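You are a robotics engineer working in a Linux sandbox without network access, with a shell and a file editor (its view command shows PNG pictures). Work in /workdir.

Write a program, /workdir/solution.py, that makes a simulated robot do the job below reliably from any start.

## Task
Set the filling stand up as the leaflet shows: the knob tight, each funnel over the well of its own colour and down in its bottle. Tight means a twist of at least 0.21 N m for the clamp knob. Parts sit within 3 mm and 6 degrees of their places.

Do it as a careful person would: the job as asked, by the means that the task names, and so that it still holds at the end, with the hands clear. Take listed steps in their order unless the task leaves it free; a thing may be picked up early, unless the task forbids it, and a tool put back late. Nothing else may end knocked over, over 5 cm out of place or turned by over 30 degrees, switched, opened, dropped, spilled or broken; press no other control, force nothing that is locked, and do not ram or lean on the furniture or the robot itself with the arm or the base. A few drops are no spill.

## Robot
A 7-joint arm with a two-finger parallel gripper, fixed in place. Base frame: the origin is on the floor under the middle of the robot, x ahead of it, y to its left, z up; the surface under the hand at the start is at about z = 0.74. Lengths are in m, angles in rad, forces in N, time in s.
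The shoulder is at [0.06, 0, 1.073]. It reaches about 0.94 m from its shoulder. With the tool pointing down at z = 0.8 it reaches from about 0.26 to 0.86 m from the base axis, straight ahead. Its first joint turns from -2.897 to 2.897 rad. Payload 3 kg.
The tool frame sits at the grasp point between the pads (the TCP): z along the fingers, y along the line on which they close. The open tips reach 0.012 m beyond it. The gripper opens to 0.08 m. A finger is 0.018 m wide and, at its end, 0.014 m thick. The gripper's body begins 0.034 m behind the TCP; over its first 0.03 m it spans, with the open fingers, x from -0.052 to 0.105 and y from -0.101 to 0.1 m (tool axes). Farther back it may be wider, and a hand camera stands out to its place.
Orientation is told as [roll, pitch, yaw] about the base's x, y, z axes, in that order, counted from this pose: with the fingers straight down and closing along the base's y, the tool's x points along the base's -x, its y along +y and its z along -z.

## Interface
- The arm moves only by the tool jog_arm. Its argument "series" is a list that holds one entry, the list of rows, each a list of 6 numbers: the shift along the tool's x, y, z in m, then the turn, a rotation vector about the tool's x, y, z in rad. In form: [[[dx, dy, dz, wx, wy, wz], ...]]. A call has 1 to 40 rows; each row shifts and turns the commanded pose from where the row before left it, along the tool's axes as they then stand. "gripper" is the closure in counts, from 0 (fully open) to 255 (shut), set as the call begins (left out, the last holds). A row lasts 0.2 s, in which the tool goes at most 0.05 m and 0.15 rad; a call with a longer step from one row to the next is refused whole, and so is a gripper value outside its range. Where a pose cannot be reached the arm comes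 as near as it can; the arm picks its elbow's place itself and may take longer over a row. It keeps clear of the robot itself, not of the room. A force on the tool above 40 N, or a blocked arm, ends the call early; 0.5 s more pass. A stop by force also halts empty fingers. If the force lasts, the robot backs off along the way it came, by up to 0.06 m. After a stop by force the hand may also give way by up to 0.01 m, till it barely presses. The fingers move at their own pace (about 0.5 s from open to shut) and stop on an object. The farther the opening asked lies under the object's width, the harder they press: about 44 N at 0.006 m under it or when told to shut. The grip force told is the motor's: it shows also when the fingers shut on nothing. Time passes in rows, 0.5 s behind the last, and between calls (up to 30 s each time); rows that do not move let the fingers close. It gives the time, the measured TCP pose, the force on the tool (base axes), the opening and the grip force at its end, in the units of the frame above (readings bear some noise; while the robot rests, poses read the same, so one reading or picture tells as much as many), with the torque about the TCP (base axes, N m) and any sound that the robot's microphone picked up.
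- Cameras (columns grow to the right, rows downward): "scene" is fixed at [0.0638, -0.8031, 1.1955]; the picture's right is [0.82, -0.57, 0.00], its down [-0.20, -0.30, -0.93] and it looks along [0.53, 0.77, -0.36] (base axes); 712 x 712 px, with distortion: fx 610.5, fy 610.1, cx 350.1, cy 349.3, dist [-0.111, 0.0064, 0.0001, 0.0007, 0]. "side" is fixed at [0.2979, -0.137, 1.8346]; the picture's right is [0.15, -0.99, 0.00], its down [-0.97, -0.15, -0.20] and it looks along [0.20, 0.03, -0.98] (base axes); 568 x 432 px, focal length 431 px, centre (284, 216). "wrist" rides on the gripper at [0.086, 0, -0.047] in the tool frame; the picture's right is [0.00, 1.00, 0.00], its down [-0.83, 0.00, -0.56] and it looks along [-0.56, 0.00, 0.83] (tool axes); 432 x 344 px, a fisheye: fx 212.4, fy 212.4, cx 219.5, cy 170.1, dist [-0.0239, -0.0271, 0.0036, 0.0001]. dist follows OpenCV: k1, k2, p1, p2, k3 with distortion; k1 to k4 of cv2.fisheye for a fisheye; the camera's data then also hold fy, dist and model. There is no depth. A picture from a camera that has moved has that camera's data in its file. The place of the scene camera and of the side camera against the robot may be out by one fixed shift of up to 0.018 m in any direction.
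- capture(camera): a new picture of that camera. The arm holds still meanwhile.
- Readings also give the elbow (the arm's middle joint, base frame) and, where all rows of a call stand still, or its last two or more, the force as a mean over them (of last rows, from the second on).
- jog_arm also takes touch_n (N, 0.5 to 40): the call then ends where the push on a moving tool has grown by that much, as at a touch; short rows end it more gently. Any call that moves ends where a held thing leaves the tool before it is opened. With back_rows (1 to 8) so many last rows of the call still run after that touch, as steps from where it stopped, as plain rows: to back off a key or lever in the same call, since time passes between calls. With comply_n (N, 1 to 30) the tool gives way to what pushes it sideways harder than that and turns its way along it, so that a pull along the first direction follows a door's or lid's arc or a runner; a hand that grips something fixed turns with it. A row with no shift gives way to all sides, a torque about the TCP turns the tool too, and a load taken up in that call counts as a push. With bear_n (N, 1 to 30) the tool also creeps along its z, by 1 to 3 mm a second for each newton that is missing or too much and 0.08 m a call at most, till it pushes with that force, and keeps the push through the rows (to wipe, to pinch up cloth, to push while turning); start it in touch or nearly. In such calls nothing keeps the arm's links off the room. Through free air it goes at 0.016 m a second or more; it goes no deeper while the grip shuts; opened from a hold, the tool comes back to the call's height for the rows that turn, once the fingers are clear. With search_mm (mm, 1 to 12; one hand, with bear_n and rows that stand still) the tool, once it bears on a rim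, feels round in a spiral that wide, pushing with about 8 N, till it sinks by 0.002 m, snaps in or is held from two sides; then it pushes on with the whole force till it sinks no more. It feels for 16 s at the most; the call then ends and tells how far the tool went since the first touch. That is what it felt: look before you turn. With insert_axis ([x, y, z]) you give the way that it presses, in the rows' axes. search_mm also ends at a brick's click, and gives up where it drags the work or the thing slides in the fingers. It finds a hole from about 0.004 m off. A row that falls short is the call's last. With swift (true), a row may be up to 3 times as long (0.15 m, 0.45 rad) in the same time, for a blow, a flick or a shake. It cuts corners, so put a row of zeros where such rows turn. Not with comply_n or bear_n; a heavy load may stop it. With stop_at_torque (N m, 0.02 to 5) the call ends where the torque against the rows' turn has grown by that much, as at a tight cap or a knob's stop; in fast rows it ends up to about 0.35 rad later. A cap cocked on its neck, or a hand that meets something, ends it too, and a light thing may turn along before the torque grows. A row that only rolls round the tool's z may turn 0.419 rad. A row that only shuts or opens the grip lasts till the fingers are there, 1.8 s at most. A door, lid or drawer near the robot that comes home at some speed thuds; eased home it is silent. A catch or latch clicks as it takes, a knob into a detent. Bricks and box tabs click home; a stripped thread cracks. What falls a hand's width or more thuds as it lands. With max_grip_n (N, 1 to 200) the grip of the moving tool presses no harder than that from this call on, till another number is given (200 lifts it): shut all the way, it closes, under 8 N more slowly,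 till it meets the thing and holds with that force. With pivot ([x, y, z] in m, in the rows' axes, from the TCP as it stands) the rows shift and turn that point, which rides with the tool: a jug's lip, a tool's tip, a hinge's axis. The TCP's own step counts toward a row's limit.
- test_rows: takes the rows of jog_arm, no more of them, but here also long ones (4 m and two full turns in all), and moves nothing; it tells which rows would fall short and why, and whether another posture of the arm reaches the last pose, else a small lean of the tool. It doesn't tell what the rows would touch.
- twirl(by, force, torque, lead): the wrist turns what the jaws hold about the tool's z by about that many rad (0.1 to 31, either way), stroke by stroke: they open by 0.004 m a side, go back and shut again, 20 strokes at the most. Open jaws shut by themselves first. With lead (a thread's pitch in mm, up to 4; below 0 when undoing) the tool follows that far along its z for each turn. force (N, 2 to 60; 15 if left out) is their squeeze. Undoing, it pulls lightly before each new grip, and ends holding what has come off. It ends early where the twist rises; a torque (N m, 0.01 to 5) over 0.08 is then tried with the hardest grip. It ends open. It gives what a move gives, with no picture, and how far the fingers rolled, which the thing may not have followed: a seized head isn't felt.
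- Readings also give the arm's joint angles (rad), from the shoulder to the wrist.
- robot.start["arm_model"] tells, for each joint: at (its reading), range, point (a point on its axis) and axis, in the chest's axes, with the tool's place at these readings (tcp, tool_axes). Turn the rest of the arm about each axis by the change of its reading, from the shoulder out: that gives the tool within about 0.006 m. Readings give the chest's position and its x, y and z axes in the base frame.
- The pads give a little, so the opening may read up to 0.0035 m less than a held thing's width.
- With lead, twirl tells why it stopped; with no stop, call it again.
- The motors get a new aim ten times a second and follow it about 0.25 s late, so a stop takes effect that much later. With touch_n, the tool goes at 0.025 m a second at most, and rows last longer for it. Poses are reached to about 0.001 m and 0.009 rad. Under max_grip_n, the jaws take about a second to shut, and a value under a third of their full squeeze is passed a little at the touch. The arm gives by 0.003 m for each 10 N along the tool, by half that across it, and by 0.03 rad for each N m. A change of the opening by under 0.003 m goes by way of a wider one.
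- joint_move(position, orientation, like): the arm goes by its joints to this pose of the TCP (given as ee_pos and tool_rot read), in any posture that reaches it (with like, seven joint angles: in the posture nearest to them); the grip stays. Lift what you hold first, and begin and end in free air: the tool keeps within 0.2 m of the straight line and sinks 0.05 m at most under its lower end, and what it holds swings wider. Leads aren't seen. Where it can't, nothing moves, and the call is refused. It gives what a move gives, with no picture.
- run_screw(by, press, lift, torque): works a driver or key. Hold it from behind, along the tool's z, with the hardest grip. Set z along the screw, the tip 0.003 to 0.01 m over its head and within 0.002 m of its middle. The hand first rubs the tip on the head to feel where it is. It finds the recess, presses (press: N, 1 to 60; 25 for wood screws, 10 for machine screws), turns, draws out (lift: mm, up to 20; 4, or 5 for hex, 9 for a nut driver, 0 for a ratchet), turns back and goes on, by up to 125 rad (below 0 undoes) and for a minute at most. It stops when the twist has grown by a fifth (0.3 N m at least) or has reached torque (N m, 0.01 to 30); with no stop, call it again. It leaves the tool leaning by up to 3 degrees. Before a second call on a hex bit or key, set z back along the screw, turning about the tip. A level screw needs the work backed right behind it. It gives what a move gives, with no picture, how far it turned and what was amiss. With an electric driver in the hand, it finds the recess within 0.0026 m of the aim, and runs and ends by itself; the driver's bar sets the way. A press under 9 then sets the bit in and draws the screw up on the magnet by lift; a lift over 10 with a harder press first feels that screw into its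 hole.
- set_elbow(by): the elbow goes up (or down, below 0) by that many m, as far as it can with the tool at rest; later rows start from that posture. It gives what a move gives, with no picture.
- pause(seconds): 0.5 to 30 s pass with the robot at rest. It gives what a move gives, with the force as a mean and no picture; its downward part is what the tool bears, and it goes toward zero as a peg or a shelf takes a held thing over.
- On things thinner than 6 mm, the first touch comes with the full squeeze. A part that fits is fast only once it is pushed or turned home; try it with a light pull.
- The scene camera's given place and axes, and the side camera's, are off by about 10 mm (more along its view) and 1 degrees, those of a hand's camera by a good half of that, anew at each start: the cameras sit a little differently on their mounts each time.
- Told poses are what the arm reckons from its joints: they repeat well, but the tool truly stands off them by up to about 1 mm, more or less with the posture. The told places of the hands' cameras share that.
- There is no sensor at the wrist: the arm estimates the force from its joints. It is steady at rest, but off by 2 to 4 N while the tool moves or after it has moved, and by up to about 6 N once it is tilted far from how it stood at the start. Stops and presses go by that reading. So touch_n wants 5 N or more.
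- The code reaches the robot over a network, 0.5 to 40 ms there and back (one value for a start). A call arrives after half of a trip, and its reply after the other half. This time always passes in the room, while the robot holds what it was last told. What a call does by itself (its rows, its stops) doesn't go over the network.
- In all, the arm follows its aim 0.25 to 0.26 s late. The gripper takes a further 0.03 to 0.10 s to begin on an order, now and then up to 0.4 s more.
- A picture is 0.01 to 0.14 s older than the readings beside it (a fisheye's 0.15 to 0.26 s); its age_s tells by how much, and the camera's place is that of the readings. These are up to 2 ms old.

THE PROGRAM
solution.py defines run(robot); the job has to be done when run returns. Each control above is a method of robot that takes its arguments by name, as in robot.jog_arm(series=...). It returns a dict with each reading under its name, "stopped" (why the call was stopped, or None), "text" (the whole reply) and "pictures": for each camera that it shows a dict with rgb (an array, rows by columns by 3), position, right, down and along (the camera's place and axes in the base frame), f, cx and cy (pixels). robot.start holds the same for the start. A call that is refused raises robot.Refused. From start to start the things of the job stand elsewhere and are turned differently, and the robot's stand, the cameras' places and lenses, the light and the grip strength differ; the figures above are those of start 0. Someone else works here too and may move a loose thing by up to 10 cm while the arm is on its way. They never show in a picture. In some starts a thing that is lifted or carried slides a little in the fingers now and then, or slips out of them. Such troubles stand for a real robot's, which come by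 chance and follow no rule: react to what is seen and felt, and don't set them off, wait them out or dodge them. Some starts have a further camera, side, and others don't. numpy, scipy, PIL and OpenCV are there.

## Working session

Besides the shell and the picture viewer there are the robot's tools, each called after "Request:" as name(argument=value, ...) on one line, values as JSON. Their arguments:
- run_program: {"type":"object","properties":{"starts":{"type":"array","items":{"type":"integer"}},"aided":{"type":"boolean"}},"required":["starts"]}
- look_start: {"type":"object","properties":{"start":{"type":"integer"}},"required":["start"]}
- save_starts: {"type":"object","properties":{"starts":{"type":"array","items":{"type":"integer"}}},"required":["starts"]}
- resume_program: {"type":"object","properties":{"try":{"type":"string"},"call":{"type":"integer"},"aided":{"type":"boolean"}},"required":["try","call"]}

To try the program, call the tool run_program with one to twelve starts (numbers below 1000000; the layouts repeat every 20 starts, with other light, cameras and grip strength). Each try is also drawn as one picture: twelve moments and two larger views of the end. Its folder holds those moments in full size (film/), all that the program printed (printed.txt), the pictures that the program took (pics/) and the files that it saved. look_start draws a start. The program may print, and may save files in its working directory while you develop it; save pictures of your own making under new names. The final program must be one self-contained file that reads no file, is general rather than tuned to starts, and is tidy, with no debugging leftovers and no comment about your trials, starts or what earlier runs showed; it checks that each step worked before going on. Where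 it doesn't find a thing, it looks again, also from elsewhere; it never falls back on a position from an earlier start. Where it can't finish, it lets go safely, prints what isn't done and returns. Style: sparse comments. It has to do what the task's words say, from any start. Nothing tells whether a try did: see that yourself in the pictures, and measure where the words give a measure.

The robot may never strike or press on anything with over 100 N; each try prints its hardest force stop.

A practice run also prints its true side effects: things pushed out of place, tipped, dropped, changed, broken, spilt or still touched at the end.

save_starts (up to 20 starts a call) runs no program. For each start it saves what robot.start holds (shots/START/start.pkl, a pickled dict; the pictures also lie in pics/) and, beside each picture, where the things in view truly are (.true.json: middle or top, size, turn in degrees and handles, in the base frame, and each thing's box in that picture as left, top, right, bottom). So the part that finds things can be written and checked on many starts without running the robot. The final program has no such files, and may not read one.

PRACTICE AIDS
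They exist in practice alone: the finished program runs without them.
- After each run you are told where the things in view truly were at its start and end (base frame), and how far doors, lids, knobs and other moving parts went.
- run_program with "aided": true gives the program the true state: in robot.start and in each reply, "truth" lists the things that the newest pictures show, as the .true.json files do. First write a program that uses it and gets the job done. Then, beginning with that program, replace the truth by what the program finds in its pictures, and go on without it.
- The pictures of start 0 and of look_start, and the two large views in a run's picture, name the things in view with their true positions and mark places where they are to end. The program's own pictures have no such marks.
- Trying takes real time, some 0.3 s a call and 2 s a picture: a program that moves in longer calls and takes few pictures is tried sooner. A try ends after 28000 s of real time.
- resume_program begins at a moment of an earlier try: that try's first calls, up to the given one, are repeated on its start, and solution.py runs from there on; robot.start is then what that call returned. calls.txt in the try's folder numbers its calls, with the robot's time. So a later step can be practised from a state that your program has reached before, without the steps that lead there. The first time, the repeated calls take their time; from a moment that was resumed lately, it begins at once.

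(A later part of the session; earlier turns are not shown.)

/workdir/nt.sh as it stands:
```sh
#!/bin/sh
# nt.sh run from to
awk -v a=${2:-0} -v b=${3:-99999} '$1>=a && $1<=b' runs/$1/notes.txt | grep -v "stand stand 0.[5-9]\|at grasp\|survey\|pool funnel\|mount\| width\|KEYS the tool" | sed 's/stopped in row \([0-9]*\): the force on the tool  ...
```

```bash
cd /workdir && cat runs/026_start82/printed.txt; ./nt.sh 026_start82 | wc -l; ./nt.sh 026_start82 0 99999 130 | head -150
```

```text
Trying again: the part has slipped
Trying again: the part has slipped
Trying again: the part has slipped
Trying again: the cup doesn't go in
Trying again: the cup doesn't go in
Trying again: the cup doesn't go in
Trying again: the cup doesn't go in
Trying again: the cup doesn't go in
Trying again: the cup doesn't go in
Trying again: the cup doesn't go in
cpu 199 calls 1323 t 2840
354
68 confirm bottle 0.39 at[0.229 0.784 0.818] t0.0; (2.6mm 0.4deg)
68 plan 0.1891 0.063 11.77 [0.12 -0.62 143.74]
73 approach bottle 0.42 at[0.229 0.784 0.818] t0.0; 0.4944 0.9938 (0.2mm 0.0deg)
76 approach bottle 0.45 at[0.229 0.784 0.818] t0.0; 0.4967 0.9935 (0.2mm 0.0deg)
84 held bottle 0.3507 0.4809 0.1301 [0.86 0.84 0.1] (0.9mm 0.6deg)
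88 held bottle 0.373 0.4943 0.1039 [0.85 0.84 0.03] (0.9mm 0.7deg)
91 held bottle 0.1395 0.2593 0.1198 [-0.14 0.59 -1.16] (1.6mm 0.7deg)
95 held bottle 0.2086 0.2695 0.008369 [-0.44 0.64 -1.28] (1.7mm 0.4deg)
98 held bottle 0.1959 0.2714 0.07552 [0.35 0.49 -0.84] (2.1mm 1.8deg)
99 over bottle 0.39 at[0.499 0.532 0.857] t0.4; [0.19 -0.22 28.24]
100 down 0.002045 [1.3 -1.3 0.1] touch 17
112 confirm bottle 0.19 at[0.499 0.533 0.832] t0.0; (3.1mm 0.0deg)
112 sits bottle [1.16 0.65 3.15] 3.52e-06
123 confirm bottle 0.37 at[0.451 0.774 0.825] t0.0; (1.9mm 0.8deg)
123 plan 0.5851 0.063 25.88 [0.02 0.03 150.46]
129 approach bottle 0.33 at[0.451 0.774 0.825] t0.0; 0.1973 0.4295 (0.4mm 0.0deg)
132 approach bottle 0.29 at[0.451 0.774 0.825] t0.0; 0.1435 0.5333 (0.1mm 0.0deg)
138 KEYS heard=thud
139 PRINT Trying again: the part has slipped
150 confirm bottle 0.35 at[0.443 0.762 0.825] t0.0; (8.7mm 0.0deg)
150 plan 0.5099 0.063 25.88 [0.02 0.03 150.46]
156 approach bottle 0.35 at[0.443 0.762 0.825] t0.0; 0.25 0.4295 (0.2mm 0.0deg)
159 approach bottle 0.35 at[0.443 0.762 0.825] t0.0; 0.2142 0.5333 (0.1mm 0.0deg)
167 held bottle 0.3188 0.3811 0.06231 [3.87 0.11 -3.95] (5.3mm 0.7deg)
170 KEYS heard=thud
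171 PRINT Trying again: the part has slipped
182 confirm bottle 0.07 at[0.382 0.855 0.816] t0.4; (16.9mm 0.4deg)
196 pool bottle 0.17 at[0.251 0.842 0.823] t0.6; bottle 0.16 at[0.198 0.834 0.823] t0.2; bottle 0.12 at[0.226 0.872 0.821] t0.1; b
196 pool bottle 0.75 at[0.241 0.853 0.763] t90.3; bottle 0.75 at[0.241 0.853 0.763] t90.4; bottle 0.75 at[0.241 0.853 0.763] t90.1
196 find again bottle 0.22 bottle 0.75 at[0.241 0.853 0.763] t90.3;
206 confirm bottle 0.38 at[0.24 0.852 0.764] t90.7; (2.4mm 0.7deg)
206 plan 2.563 None 23.62 [-2.78 0.73 46.19]
210 approach bottle 0.40 at[0.24 0.852 0.764] t90.7; 0.4498 0.9321 (0.4mm 0.1deg)
213 approach bottle 0.41 at[0.239 0.852 0.764] t90.7; 0.4785 0.8105 (0.3mm 0.0deg)
221 held bottle 0.1996 0.4074 0.2078 [0.62 0.54 -0.8] (2.0mm 1.7deg)
225 held bottle 0.2217 0.4326 0.1872 [0.99 0.56 0.8] (1.8mm 0.4deg)
229 held bottle 0.02807 0.3868 0.3588 [-2.92 0.28 -0.38] (3.0mm 0.1deg)
233 held bottle 0.04708 0.4156 0.3307 [-2.55 0.31 0.91] (3.2mm 1.2deg)
235 put down bottle 0.38 at[0.136 0.545 0.765] t89.8; touch 17
247 confirm bottle 0.47 at[0.141 0.548 0.766] t91.6; (7.3mm 1.8deg)
247 plan 1.125 0.063 45.66 [-0.24 0.1 146.61]
252 approach bottle 0.44 at[0.141 0.548 0.766] t91.5; 0.3472 0.9517 (0.1mm 0.1deg)
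255 approach bottle 0.38 at[0.141 0.548 0.766] t91.2; 0.2734 0.993 (0.6mm 0.3deg)
263 held bottle 0.3552 0.4703 0.1151 [0.05 0.19 0.71] (4.8mm 3.2deg)
267 held bottle 0.3609 0.4694 0.08798 [0.16 0.19 0.7] (4.9mm 3.3deg)
274 held bottle 0.2757 0.2978 0.02214 [-0.45 0.28 0.34] (0.3mm 0.4deg)
277 held bottle 0.3223 0.3699 0.04759 [-1.29 0.37 0.35] (1.2mm 1.5deg)
278 over bottle 0.47 at[0.631 0.517 0.857] t0.2; [-0.6 -0.42 27.85]
279 down 0.001448 [0.2 0.7 -0.7] touch 17
293 confirm bottle 0.31 at[0.634 0.516 0.832] t0.0; (4.5mm 0.0deg)
293 sits bottle [0.39 -0.37 3.18] 3.307e-06
304 confirm bridge 0.85 at[0.328 0.639 0.765] t0.0; (0.9mm 0.0deg)
304 plan 9.996e-09 0.069 0 [0.0 0.0 5.0]
308 approach bridge 0.87 at[0.328 0.639 0.765] t0.0; 0.8845 0.9826 (0.2mm 0.0deg)
311 approach bridge 0.86 at[0.327 0.639 0.764] t0.0; 0.8254 0.9947 (0.5mm 0.0deg)
319 held bridge 0.6884 0.7962 0.1077 [-1.36 0.53 -0.23] (1.5mm 0.2deg)
323 held bridge 0.6973 0.809 0.109 [-1.37 0.54 -0.22] (1.5mm 0.2deg)
327 held bridge 0.6574 0.7605 0.1032 [0.09 0.82 0.11] (0.8mm 0.0deg)
331 held bridge 0.6746 0.7803 0.09605 [0.08 0.81 0.11] (0.8mm 0.0deg)
334 held bridge 0.6248 0.7594 0.1345 [-0.02 0.82 0.01] (0.8mm 0.0deg)
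338 held bridge 0.6606 0.7728 0.1001 [-0.01 0.81 0.01] (0.8mm 0.0deg)
339 over bridge 0.85 at[0.565 0.524 0.966] t0.2; [-0.89 0.01 34.31]
340 down 0.02331 [1.7 0.1 -1.3] touch 10
341 search -0.0003864 stopped in row 3: it sank and bears again or is held from two sides; 
352 confirm bridge 0.71 at[0.565 0.525 0.932] t0.0; (0.6mm 0.2deg)
352 sits bridge [-0.69 0.08 0.05] 2.958e-06
365 confirm knob 0.76 at[0.428 0.372 0.749] t0.0; (2.4mm 1.0deg)
365 plan 0.0132 0.0515 0 [0.0 0.0 16.4]
370 approach knob 0.75 at[0.428 0.372 0.749] t0.0; 0.6546 0.9901 (0.1mm 0.0deg)
373 approach knob 0.75 at[0.428 0.372 0.749] t0.0; 0.7749 0.9901 (0.1mm 0.0deg)
381 held knob 0.7759 0.7587 -0.01723 [0.66 0.3 -0.09] (0.8mm 0.2deg)
386 held knob 0.6893 0.6853 -0.003953 [-0.87 -0.11 0.46] (1.1mm 0.5deg)
389 held knob 0.7729 0.754 -0.01893 [0.11 0.37 0.06] (0.4mm 0.1deg)
390 over knob 0.76 at[0.567 0.525 0.97] t0.4; [-0.11 0.32 16.07]
391 down -0.000835 [-0.2 0.0 -0.7] touch 11
404 confirm knob 0.72 at[0.565 0.524 0.953] t0.0; (1.4mm 0.0deg)
404 sits knob [-0.64 -0.22 -0.41] 3.622e-06
409 twirl None 19.2 0.9559 1.984
410 twirl None 15.53 0.9528 1.852
411 twirl the twist at the wrist rose to the torque asked for 3.211 0.9529 -0.86
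423 wind 0.18 0.0313 -1.239
424 wind -0.03 0.0313 -1.187
425 wind 0.27 0.0312 -1.122
426 wind 0.11 0.031 -1.07
427 wind -0.06 0.0305 -1.007
428 wind -0.16 0.03 -0.942
429 wind -0.21 0.0294 -0.894
430 wind 0.37 0.0292 -0.85
431 wind 0.6 0.0292 -0.799
432 wind 0.32 0.0292 -0.744
433 wind 0.55 0.0293 -0.684
434 wind 0.51 0.0298 -0.63
435 wind 0.58 0.0304 -0.567
447 confirm knob 0.56 at[0.565 0.524 0.946] t0.0; (0.4mm 0.1deg)
460 confirm funnel 0.75 at[0.861 0.245 0.763] t74.8; (1.2mm 0.8deg)
460 plan 2.058 None 24.92 [-30.77 -10.45 67.0]
465 approach funnel 0.75 at[0.861 0.245 0.763] t75.0; 0.7122 0.8524 (0.4mm 0.2deg)
468 approach funnel 0.73 at[0.861 0.246 0.763] t75.2; 0.6924 0.8255 (0.4mm 0.2deg)
476 held funnel 0.7778 0.7934 0.01561 [-1.05 0.11 0.55] (1.2mm 8.2deg)
482 held funnel 0.5617 0.7839 0.2222 [0.32 -0.21 3.62] (3.6mm 0.2deg)
486 held funnel 0.5706 0.8236 0.2268 [0.46 -0.21 3.56] (3.6mm 0.2deg)
488 put down funnel 0.75 at[0.219 0.459 0.761] t73.2; touch 20
500 confirm funnel 0.80 at[0.215 0.461 0.76] t66.9; (6.6mm 7.5deg)
500 plan 0.6373 0.0995 36.94 [0.0 0.0 63.4]
505 approach funnel 0.81 at[0.215 0.461 0.76] t67.1; 0.8112 0.922 (0.2mm 0.1deg)
508 approach funnel 0.83 at[0.215 0.461 0.759] t66.9; 0.822 0.8408 (0.4mm 0.2deg)
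516 held funnel 0.7605 0.7738 0.01337 [-0.92 0.66 0.2] (1.2mm 0.0deg)
522 held funnel 0.7055 0.715 0.009514 [-1.67 0.33 0.34] (2.1mm 0.6deg)
525 held funnel 0.7003 0.7169 0.01659 [-1.98 0.67 0.35] (2.7mm 0.9deg)
526 over funnel 0.80 at[0.5 0.532 0.987] t0.3; [0.01 -0.23 64.32]
527 down -7.898e-05 [0.2 -1.1 -0.5] touch 37
540 confirm funnel 0.76 at[0.499 0.533 0.923] t0.0; (1.0mm 0.0deg)
540 sits funnel [0.6 0.08 -0.2] 3.912e-06
551 confirm funnel 0.83 at[0.727 0.361 0.788] t0.0; (2.6mm 0.4deg)
551 plan 0.188 0.0995 0 [0.0 0.0 59.8]
555 approach funnel 0.85 at[0.727 0.361 0.788] t0.0; 0.8426 0.9954 (0.1mm 0.0deg)
558 approach funnel 0.87 at[0.728 0.361 0.788] t0.0; 0.8526 0.9954 (0.7mm 0.0deg)
566 held funnel 0.8138 0.8205 0.006682 [-0.84 0.55 0.76] (1.1mm 0.4deg)
570 held funnel 0.8147 0.8255 0.01077 [-0.98 0.4 0.76] (1.1mm 0.3deg)
573 held funnel 0.8001 0.8138 0.01376 [-1.09 0.46 0.82] (1.3mm 0.3deg)
574 over funnel 0.83 at[0.634 0.516 0.987] t0.1; [-0.83 0.21 63.84]
575 down 0.0001409 [1.3 0.1 -0.4] touch 36
588 confirm funnel 0.78 at[0.633 0.516 0.923] t0.0; (1.7mm 0.0deg)
588 sits funnel [-1.09 -0.11 0.14] 3.52e-06
601 confirm cup 0.80 at[0.497 0.278 0.757] t0.0; (1.8mm 3.4deg)
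601 plan 0.1198 0.066 0 [0.0 0.0 33.6]
606 approach cup 0.79 at[0.497 0.278 0.757] t0.0; 0.7278 0.9934 (0.0mm 0.0deg)
609 approach cup 0.80 at[0.497 0.278 0.757] t0.0; 0.8079 0.9934 (0.2mm 0.0deg)
616 PRINT Trying again: the part has slipped
629 confirm cup 0.10 at[0.534 0.268 0.763] t21.1; (35.3mm 21.1deg)
643 pool cup 0.70 at[0.578 0.24 0.753] t5.2; cup 0.12 at[0.7 0.151 0.761] t7.7; cup 0.07 at[0.524 0.475 0.758] t8.4; cup 0.07 at[0
643 find again cup 0.22 cup 0.70 at[0.578 0.24 0.753] t5.2;
653 confirm cup 0.63 at[0.578 0.239 0.752] t0.0; (2.2mm 5.2deg)
653 plan 0.1198 0.066 0 [0.0 0.0 33.6]
657 approach cup 0.61 at[0.578 0.239 0.752] t0.0; 0.5995 0.9934 (0.5mm 0.0deg)
660 approach cup 0.58 at[0.578 0.239 0.752] t0.0; 0.4596 0.9934 (0.1mm 0.0deg)
668 held cup 0.3909 0.5645 0.1736 [-1.98 0.0 -2.85] (3.3mm 1.2deg)
672 held cup 0.3292 0.5656 0.2135 [-1.89 0.04 -2.85] (3.2mm 1.4deg)
676 held cup 0.3887 0.4358 0.0471 [-3.11 -0.04 0.9] (3.1mm 0.4deg)
679 held cup 0.411 0.4502 0.0392 [-3.08 -0.09 0.96] (3.1mm 0.5deg)
680 over cup 0.63 at[0.499 0.534 0.993] t0.1; [0.91 0.39 31.43]
681 down 0.01613 [-2.3 0.0 -1.0] touch 12
682 search 0.01573 None
683 search 0.01403 None
686 held cup 0.4101 0.4732 0.06318 [-3.72 -0.12 -1.24] (3.7mm 0.8deg)
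690 held cup 0.425 0.4785 0.04789 [-3.51 -0.01 -1.06] (3.6mm 0.1deg)
691 over cup 0.63 at[0.498 0.533 0.993] t0.4; [-0.02 0.05 31.38]
692 down 0.01548 [0.8 -0.6 0.6] touch 12
693 search 0.01548 None
694 search 0.01518 None
```

```bash
cd /workdir && ./nt.sh 026_start82 695 99999 120 | grep -v "approach\|pool" | head -110; ls runs/026_start82; cat runs/026_start82/*.txt | grep -v "^[0-9]" | head -40
```

```text
697 held cup 0.4365 0.4673 0.03079 [-1.08 -0.03 0.09] (0.8mm 1.0deg)
701 held cup 0.4523 0.4485 -0.004038 [-0.98 -0.09 -0.18] (0.6mm 1.5deg)
702 over cup 0.63 at[0.498 0.533 0.992] t0.1; [0.04 -0.25 30.84]
703 down 0.01564 [-0.9 0.9 -1.4] touch 12
704 search 0.01564 None
705 search 0.01534 None
705 PRINT Trying again: the cup doesn't go in
710 held cup 0.4062 0.4235 0.01728 [-1.15 0.37 0.81] (1.7mm 1.1deg)
712 put down cup 0.63 at[0.135 0.545 0.755] t0.3; touch 20
726 confirm cup 0.55 at[0.138 0.54 0.752] t0.0; (5.5mm 0.3deg)
726 plan 0.1198 0.066 0 [0.0 0.0 33.6]
742 held cup 0.3224 0.4285 0.1061 [1.93 0.58 1.6] (3.2mm 17.4deg)
746 held cup 0.3353 0.4445 0.1008 [1.57 0.47 2.14] (3.6mm 17.0deg)
751 held cup 0.3601 0.3737 0.0136 [-0.5 0.34 0.1] (0.8mm 0.9deg)
754 held cup 0.3576 0.3853 0.02767 [-0.91 0.49 0.36] (1.4mm 1.2deg)
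755 over cup 0.55 at[0.498 0.533 0.993] t0.1; [-0.22 0.0 31.5]
756 down 0.0131 [0.1 -0.1 -0.8] touch 13
757 search 0.0134 stopped in row 3: it sank and bears again or is held from two sides; 
758 search 0.0116 None
761 held cup 0.3673 0.3888 0.02156 [-0.59 0.66 -0.12] (1.2mm 1.6deg)
762 over cup 0.55 at[0.498 0.532 0.992] t0.0; [0.28 -0.08 30.74]
763 down 0.01774 [0.7 -0.7 -1.8] touch 10
764 search 0.009338 None
765 search 0.009438 stopped in row 3: it sank and bears again or is held from two sides; 
768 held cup 0.3228 0.3269 0.004063 [-0.16 0.4 0.06] (0.5mm 0.3deg)
769 over cup 0.55 at[0.497 0.533 0.992] t0.4; [-0.35 0.49 30.97]
770 down 0.009174 [-0.4 0.8 -2.5] touch 15
771 search 0.008374 None
772 search 0.008774 None
772 PRINT Trying again: the cup doesn't go in
777 held cup 0.433 0.5565 0.1235 [-7.21 1.12 -4.34] (3.9mm 24.1deg)
781 held cup 0.4403 0.5728 0.1211 [-7.1 0.74 -4.46] (3.9mm 24.0deg)
783 put down cup 0.55 at[0.136 0.544 0.755] t0.3; touch 19
797 confirm cup 0.58 at[0.144 0.545 0.752] t0.0; (9.3mm 0.3deg)
797 plan 0.1198 0.066 0 [0.0 0.0 33.6]
812 held cup 0.3454 0.4706 0.1253 [0.96 0.71 2.22] (4.3mm 17.3deg)
816 held cup 0.3486 0.4791 0.1188 [0.98 0.73 2.26] (4.3mm 17.2deg)
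821 held cup 0.299 0.4093 0.1103 [-1.67 0.61 3.32] (3.9mm 2.0deg)
825 held cup 0.3056 0.4172 0.1032 [-1.58 0.6 3.33] (3.8mm 1.9deg)
828 held cup 0.4095 0.4123 0.002758 [0.62 0.28 -0.4] (0.8mm 0.2deg)
829 over cup 0.58 at[0.498 0.534 0.992] t0.2; [0.61 0.5 31.48]
830 down 0.01008 [0.9 0.2 -0.1] touch 14
831 search 0.007879 None
832 search 0.007079 None
835 held cup 0.3725 0.4128 0.04034 [0.97 0.18 -2.11] (2.4mm 0.9deg)
839 held cup 0.3999 0.419 0.01402 [0.83 0.38 -2.02] (2.2mm 0.6deg)
840 over cup 0.58 at[0.497 0.533 0.993] t0.3; [0.03 0.12 31.52]
841 down 0.01052 [1.1 -0.8 -0.5] touch 14
842 search 0.01022 None
843 search 0.008719 None
846 held cup 0.322 0.4669 0.1448 [-6.64 0.92 -4.73] (4.5mm 28.9deg)
850 held cup 0.3335 0.4858 0.1433 [-6.58 0.8 -4.75] (4.6mm 28.9deg)
851 over cup 0.58 at[0.497 0.533 0.992] t0.4; [-0.2 0.4 31.28]
852 down 0.01678 [-1.1 0.3 0.2] touch 12
853 search 0.01648 None
854 search 0.01608 None
854 PRINT Trying again: the cup doesn't go in
859 held cup 0.5459 0.5493 0.003451 [-0.25 -0.2 0.01] (0.2mm 1.1deg)
861 put down cup 0.58 at[0.135 0.546 0.754] t0.3; touch 21
873 confirm cup 0.59 at[0.146 0.546 0.754] t0.0; (10.6mm 0.3deg)
873 plan 0.1198 0.066 0 [0.0 0.0 33.6]
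889 held cup 0.3512 0.4543 0.1031 [0.18 0.53 3.27] (5.5mm 17.9deg)
893 held cup 0.3556 0.4635 0.1029 [0.36 0.58 3.12] (5.3mm 17.6deg)
898 held cup 0.3942 0.4101 0.01588 [0.29 0.37 -0.5] (0.7mm 0.1deg)
901 held cup 0.404 0.4159 0.01191 [0.12 0.38 -0.39] (0.6mm 0.5deg)
902 over cup 0.59 at[0.497 0.533 0.993] t0.3; [-0.22 -0.0 31.57]
903 down 0.01167 [-1.0 0.3 0.3] touch 14
904 search 0.01057 stopped in row 3: it sank and bears again or is held from two sides; 
905 search 0.009973 None
908 held cup 0.3252 0.3458 0.02068 [0.59 0.46 -1.08] (1.3mm 0.2deg)
909 over cup 0.59 at[0.497 0.533 0.991] t0.3; [-0.2 0.7 29.95]
910 down 0.009349 [0.3 0.4 -0.8] touch 14
911 search 0.008549 None
912 search 0.008749 None
915 held cup 0.3061 0.3381 0.03199 [0.66 0.5 -0.16] (0.8mm 0.3deg)
916 over cup 0.59 at[0.498 0.533 0.992] t0.3; [-0.11 0.09 30.75]
917 down 0.01075 [0.4 0.0 -0.5] touch 14
918 search 0.00875 None
919 search 0.00965 stopped in row 3: it sank and bears again or is held from two sides; 
919 PRINT Trying again: the cup doesn't go in
924 held cup 0.4251 0.4726 0.04756 [2.48 0.53 -2.12] (3.5mm 1.3deg)
926 put down cup 0.59 at[0.135 0.545 0.757] t0.4; touch 19
938 confirm cup 0.58 at[0.134 0.552 0.754] t7.9; (8.2mm 7.9deg)
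938 plan 0.1685 0.066 7.859 [0.0 0.0 33.6]
953 held cup 0.2942 0.4812 0.187 [-0.92 -0.07 8.02] (10.2mm 24.8deg)
957 held cup 0.3004 0.4525 0.1421 [-4.07 -0.65 2.44] (3.7mm 4.4deg)
961 held cup 0.3361 0.3583 0.02215 [1.07 -0.26 -0.55] (1.1mm 0.7deg)
964 held cup 0.3536 0.3697 0.01616 [0.1 -0.29 -0.16] (0.3mm 0.8deg)
965 over cup 0.58 at[0.498 0.534 0.992] t0.1; [-0.21 -0.05 31.05]
966 down 0.01685 [0.2 -0.4 0.2] touch 11
967 search 0.01495 None
968 search 0.01415 None
971 held cup 0.315 0.415 0.09998 [-2.54 0.14 -0.03] (1.8mm 2.5deg)
975 held cup 0.3318 0.4171 0.07882 [-2.22 0.14 -0.1] (1.6mm 2.2deg)
976 over cup 0.58 at[0.497 0.533 0.992] t0.2; [-0.29 -0.51 31.06]
977 down 0.01476 [0.5 -1.1 1.1] touch 12
978 search 0.01456 None
979 search 0.01426 None
982 held cup 0.4365 0.4226 -0.0139 [-1.39 0.01 -0.18] (1.2mm 0.9deg)
983 over cup 0.58 at[0.498 0.534 0.993] t0.2; [0.06 0.41 31.52]
984 down 0.01472 [0.5 0.2 1.9] touch 12
985 search 0.01442 None
986 search 0.01442 None
986 PRINT Trying again: the cup doesn't go in
991 held cup 0.3884 0.4623 0.0739 [-2.0 0.25 0.43] (1.6mm 1.8deg)
995 held cup 0.3997 0.4683 0.03824 [2.8 1.34 1.63] (12.7mm 36.9deg)
997 put down cup 0.58 at[0.134 0.545 0.753] t0.2; touch 21
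1011 confirm cup 0.56 at[0.138 0.536 0.753] t0.0; (9.4mm 0.4deg)
1011 plan 0.1198 0.066 0 [0.0 0.0 33.6]
1027 held cup 0.3226 0.4623 0.1397 [0.29 0.63 2.79] (5.5mm 19.0deg)
calls.txt
film
film.png
log.pkl
notes.txt
pics
printed.txt
solution.py
Trying again: the part has slipped
Trying again: the part has slipped
Trying again: the part has slipped
Trying again: the cup doesn't go in
Trying again: the cup doesn't go in
Trying again: the cup doesn't go in
Trying again: the cup doesn't go in
Trying again: the cup doesn't go in
Trying again: the cup doesn't go in
Trying again: the cup doesn't go in
cpu 199 calls 1323 t 2840
```

```bash
cd /workdir && ./nt.sh 026_start82 1027 99999 120 | grep -v "pool" | grep "confirm\|plan\|PRINT\|down\|sits" | head -70; cat t42.py; cat src/d_models.py; python3 t42.py 026_start82 643 662
```

```text
1041 down 0.01127 [-1.3 -1.0 -0.8] touch 14
1048 down 0.008762 [-0.8 0.5 0.6] touch 15
1055 down 0.01127 [-0.9 0.1 -0.5] touch 14
1057 PRINT Trying again: the cup doesn't go in
1064 put down cup 0.56 at[0.134 0.545 0.756] t0.1; touch 19
1076 confirm cup 0.58 at[0.131 0.549 0.754] t7.3; (7.3mm 7.2deg)
1076 plan 0.1643 0.066 7.268 [0.0 0.0 33.6]
1105 down 0.01155 [-1.6 1.0 -1.2] touch 13
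1116 down 0.01406 [-2.2 1.9 -0.1] touch 12
1123 down 0.009917 [-1.2 2.4 0.4] touch 15
1125 PRINT Trying again: the cup doesn't go in
1132 put down cup 0.58 at[0.135 0.546 0.758] t0.1; touch 16
1146 confirm cup 0.00 at[0.134 0.547 0.754] t10.7; (6.6mm 10.6deg)
1168 confirm cup 0.62 at[0.134 0.547 0.759] t179.1; (2.2mm 1.1deg)
1168 plan 2.884 None 32.49 [-0.23 0.99 2.78]
1194 put down cup 0.62 at[0.135 0.545 0.767] t104.2; touch 19
1206 confirm cup 0.01 at[0.132 0.546 0.768] t113.8; (7.8mm 14.5deg)
1230 confirm cup 0.83 at[0.166 0.512 0.757] t0.0; (1.9mm 1.6deg)
1230 plan 0.1198 0.066 0 [0.0 0.0 33.6]
1256 down 0.0007683 [0.2 2.6 -0.3] touch 19
1270 confirm cup 0.77 at[0.498 0.534 0.961] t0.0; (1.2mm 0.0deg)
1270 sits cup [0.88 1.43 -0.16] 5.663e-06
1283 confirm cup 0.81 at[0.695 0.116 0.756] t0.0; (1.2mm 1.9deg)
1283 plan 0.3012 0.066 0 [0.0 0.0 33.6]
1309 down -2.56e-05 [-0.1 2.8 1.3] touch 20
1323 confirm cup 0.74 at[0.633 0.517 0.962] t0.0; (1.3mm 0.0deg)
1323 sits cup [-0.45 -0.52 0.13] 5.853e-06
1323 PRINT cpu 199 calls 1323 t 2840
from dev import *
d=sys.argv[1]; D=runlog(d); V=D['V']; ks=[k for k in sorted(V) if int(sys.argv[2])<=k<=int(sys.argv[3])]
ims=[]
for k in ks:
    im=V[k]['pic']['rgb'].copy(); cv2.putText(im,str(k),(5,20),0,0.7,(255,255,0),2); ims.append(im)
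    if len(sys.argv)>4: print(k,V[k]['r']['ee_pos'],V[k]['r']['gripper_width'],[(t['centre'],t['tilt']) for t in V[k]['truth'] or [] if sys.argv[4] in t['name']])
grid(ims,4)


def tube(inner, outer, foot, top, x, y=0.0):
    return Lathe([(outer, foot, 1), (outer, top, 1)], [(inner, foot, 1), (inner, top, 1)], (x, y, 0))


def peg(radius, foot, top, x):
    return Lathe([(radius, foot, 0), (radius, top, 1)], at=(x, 0, 0), step=0.002)


def hand_shape(opening):
    parts = [Block((0.042, 0.206, 0.08), (0, 0, -0.074))]
    for s in (-1, 1):
        parts += [Block((0.018, 0.014, 0.021), (0, s * (opening / 2 + 0.007), 0.0015)),
                  Block((0.021, 0.022, 0.03), (0, s * (opening / 2 + 0.016), -0.02))]
    return Shape(*parts)


WELL_X, PLATE, POST, STUD, BOARD = 0.068, 0.012, 0.186, 0.211, 0.008
STAND = Shape(Block((0.21, 0.124, PLATE), (0, 0, PLATE / 2)),
              Block((0.049, 0.0155, POST - PLATE), (0, 0, (POST + PLATE) / 2), step=0.003),
              tube(26.2, 30.2, 12, 30, -WELL_X), tube(26.2, 30.2, 12, 30, WELL_X),
              peg(3.6, 186, 211, 0), peg(2.6, 186, 197, -0.017), peg(2.6, 186, 197, 0.017))
BRIDGE = Shape(Block((0.196, 0.052, 0.01), (0, 0, 0.005),
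                     holes=[(-WELL_X, 0.02), (WELL_X, 0.02), (0, 0.004), (-0.017, 0.003), (0.017, 0.003)]))
BOTTLE = Shape(Glass([(21.7, 0, 1), (24.5, 5, 0), (24.5, 108.5, 0), (18.9, 121.3, 0), (12.9, 128, 0), (12.9, 154, 1)]))
# Between the fingers, the glass shows a slimmer contour.
HELD_BOTTLE = Shape(Glass([(20.5, 0, 1), (23.3, 5, 0), (23.1, 105, 0), (22.2, 113, 0), (18.4, 121.3, 0), (12.5, 128, 0),
                           (12.5, 154, 1)]))
FUNNEL = Shape(Lathe([(4.5, 0, 1), (5.4, 28.5, 0), (18.6, 44.4, 0), (18.6, 54, 0), (28.9, 54, 1), (28.9, 80, 1)],
                     [(3, 0, 0), (4, 31, 0), (16.6, 46, 0), (16.6, 53.8, 1), (25.8, 58.7, 1), (25.8, 80, 1)]))
CUP = Shape(Lathe([(18, 0, 0), (24.8, 6, 0), (24.8, 19, 0), (29.2, 19, 0), (29.2, 20.3, 1), (27.2, 20.3, 0), (27.2, 33.3, 1)],
                  [(0, 0, 0), (0, 3, 0), (22, 3, 0), (23.8, 33.3, 1)]))
KNOB = Shape(Lathe([(7.3, 0, 1), (7.3, 6, 0), (15.9, 6, 1), (15.9, 18, 1)], [(3.7, 0, 1), (3.7, 18, 1)], step=0.002))
RING_BOARD = Shape(Block((0.22, 0.24, BOARD), (0, 0, BOARD / 2), step=0.008),
                   tube(27.6, 31, 8, 22, -0.0543, 0.049), tube(27.6, 31, 8, 22, 0.0543, 0.049),
                   Block((0.008, 0.06, 0.012), (-0.036, -0.075, 0.014)),
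                   Block((0.008, 0.06, 0.012), (0.036, -0.075, 0.014)))
TUBE_BOARD = Shape(Block((0.22, 0.24, BOARD), (0, 0, BOARD / 2), step=0.008),
                   tube(20.2, 24.3, 8, 64, -0.055, 0.0795), tube(20.2, 24.3, 8, 64, 0.055, 0.0795))
LEAN, SHEET = np.radians(30), 0.305
LEAFLET = Shape(Block((0.42, 0.003, SHEET), (0, 0.0015 + SHEET / 2 * np.sin(LEAN), SHEET / 2 * np.cos(LEAN)),
                      (-LEAN, 0, 0), step=0.012))
```

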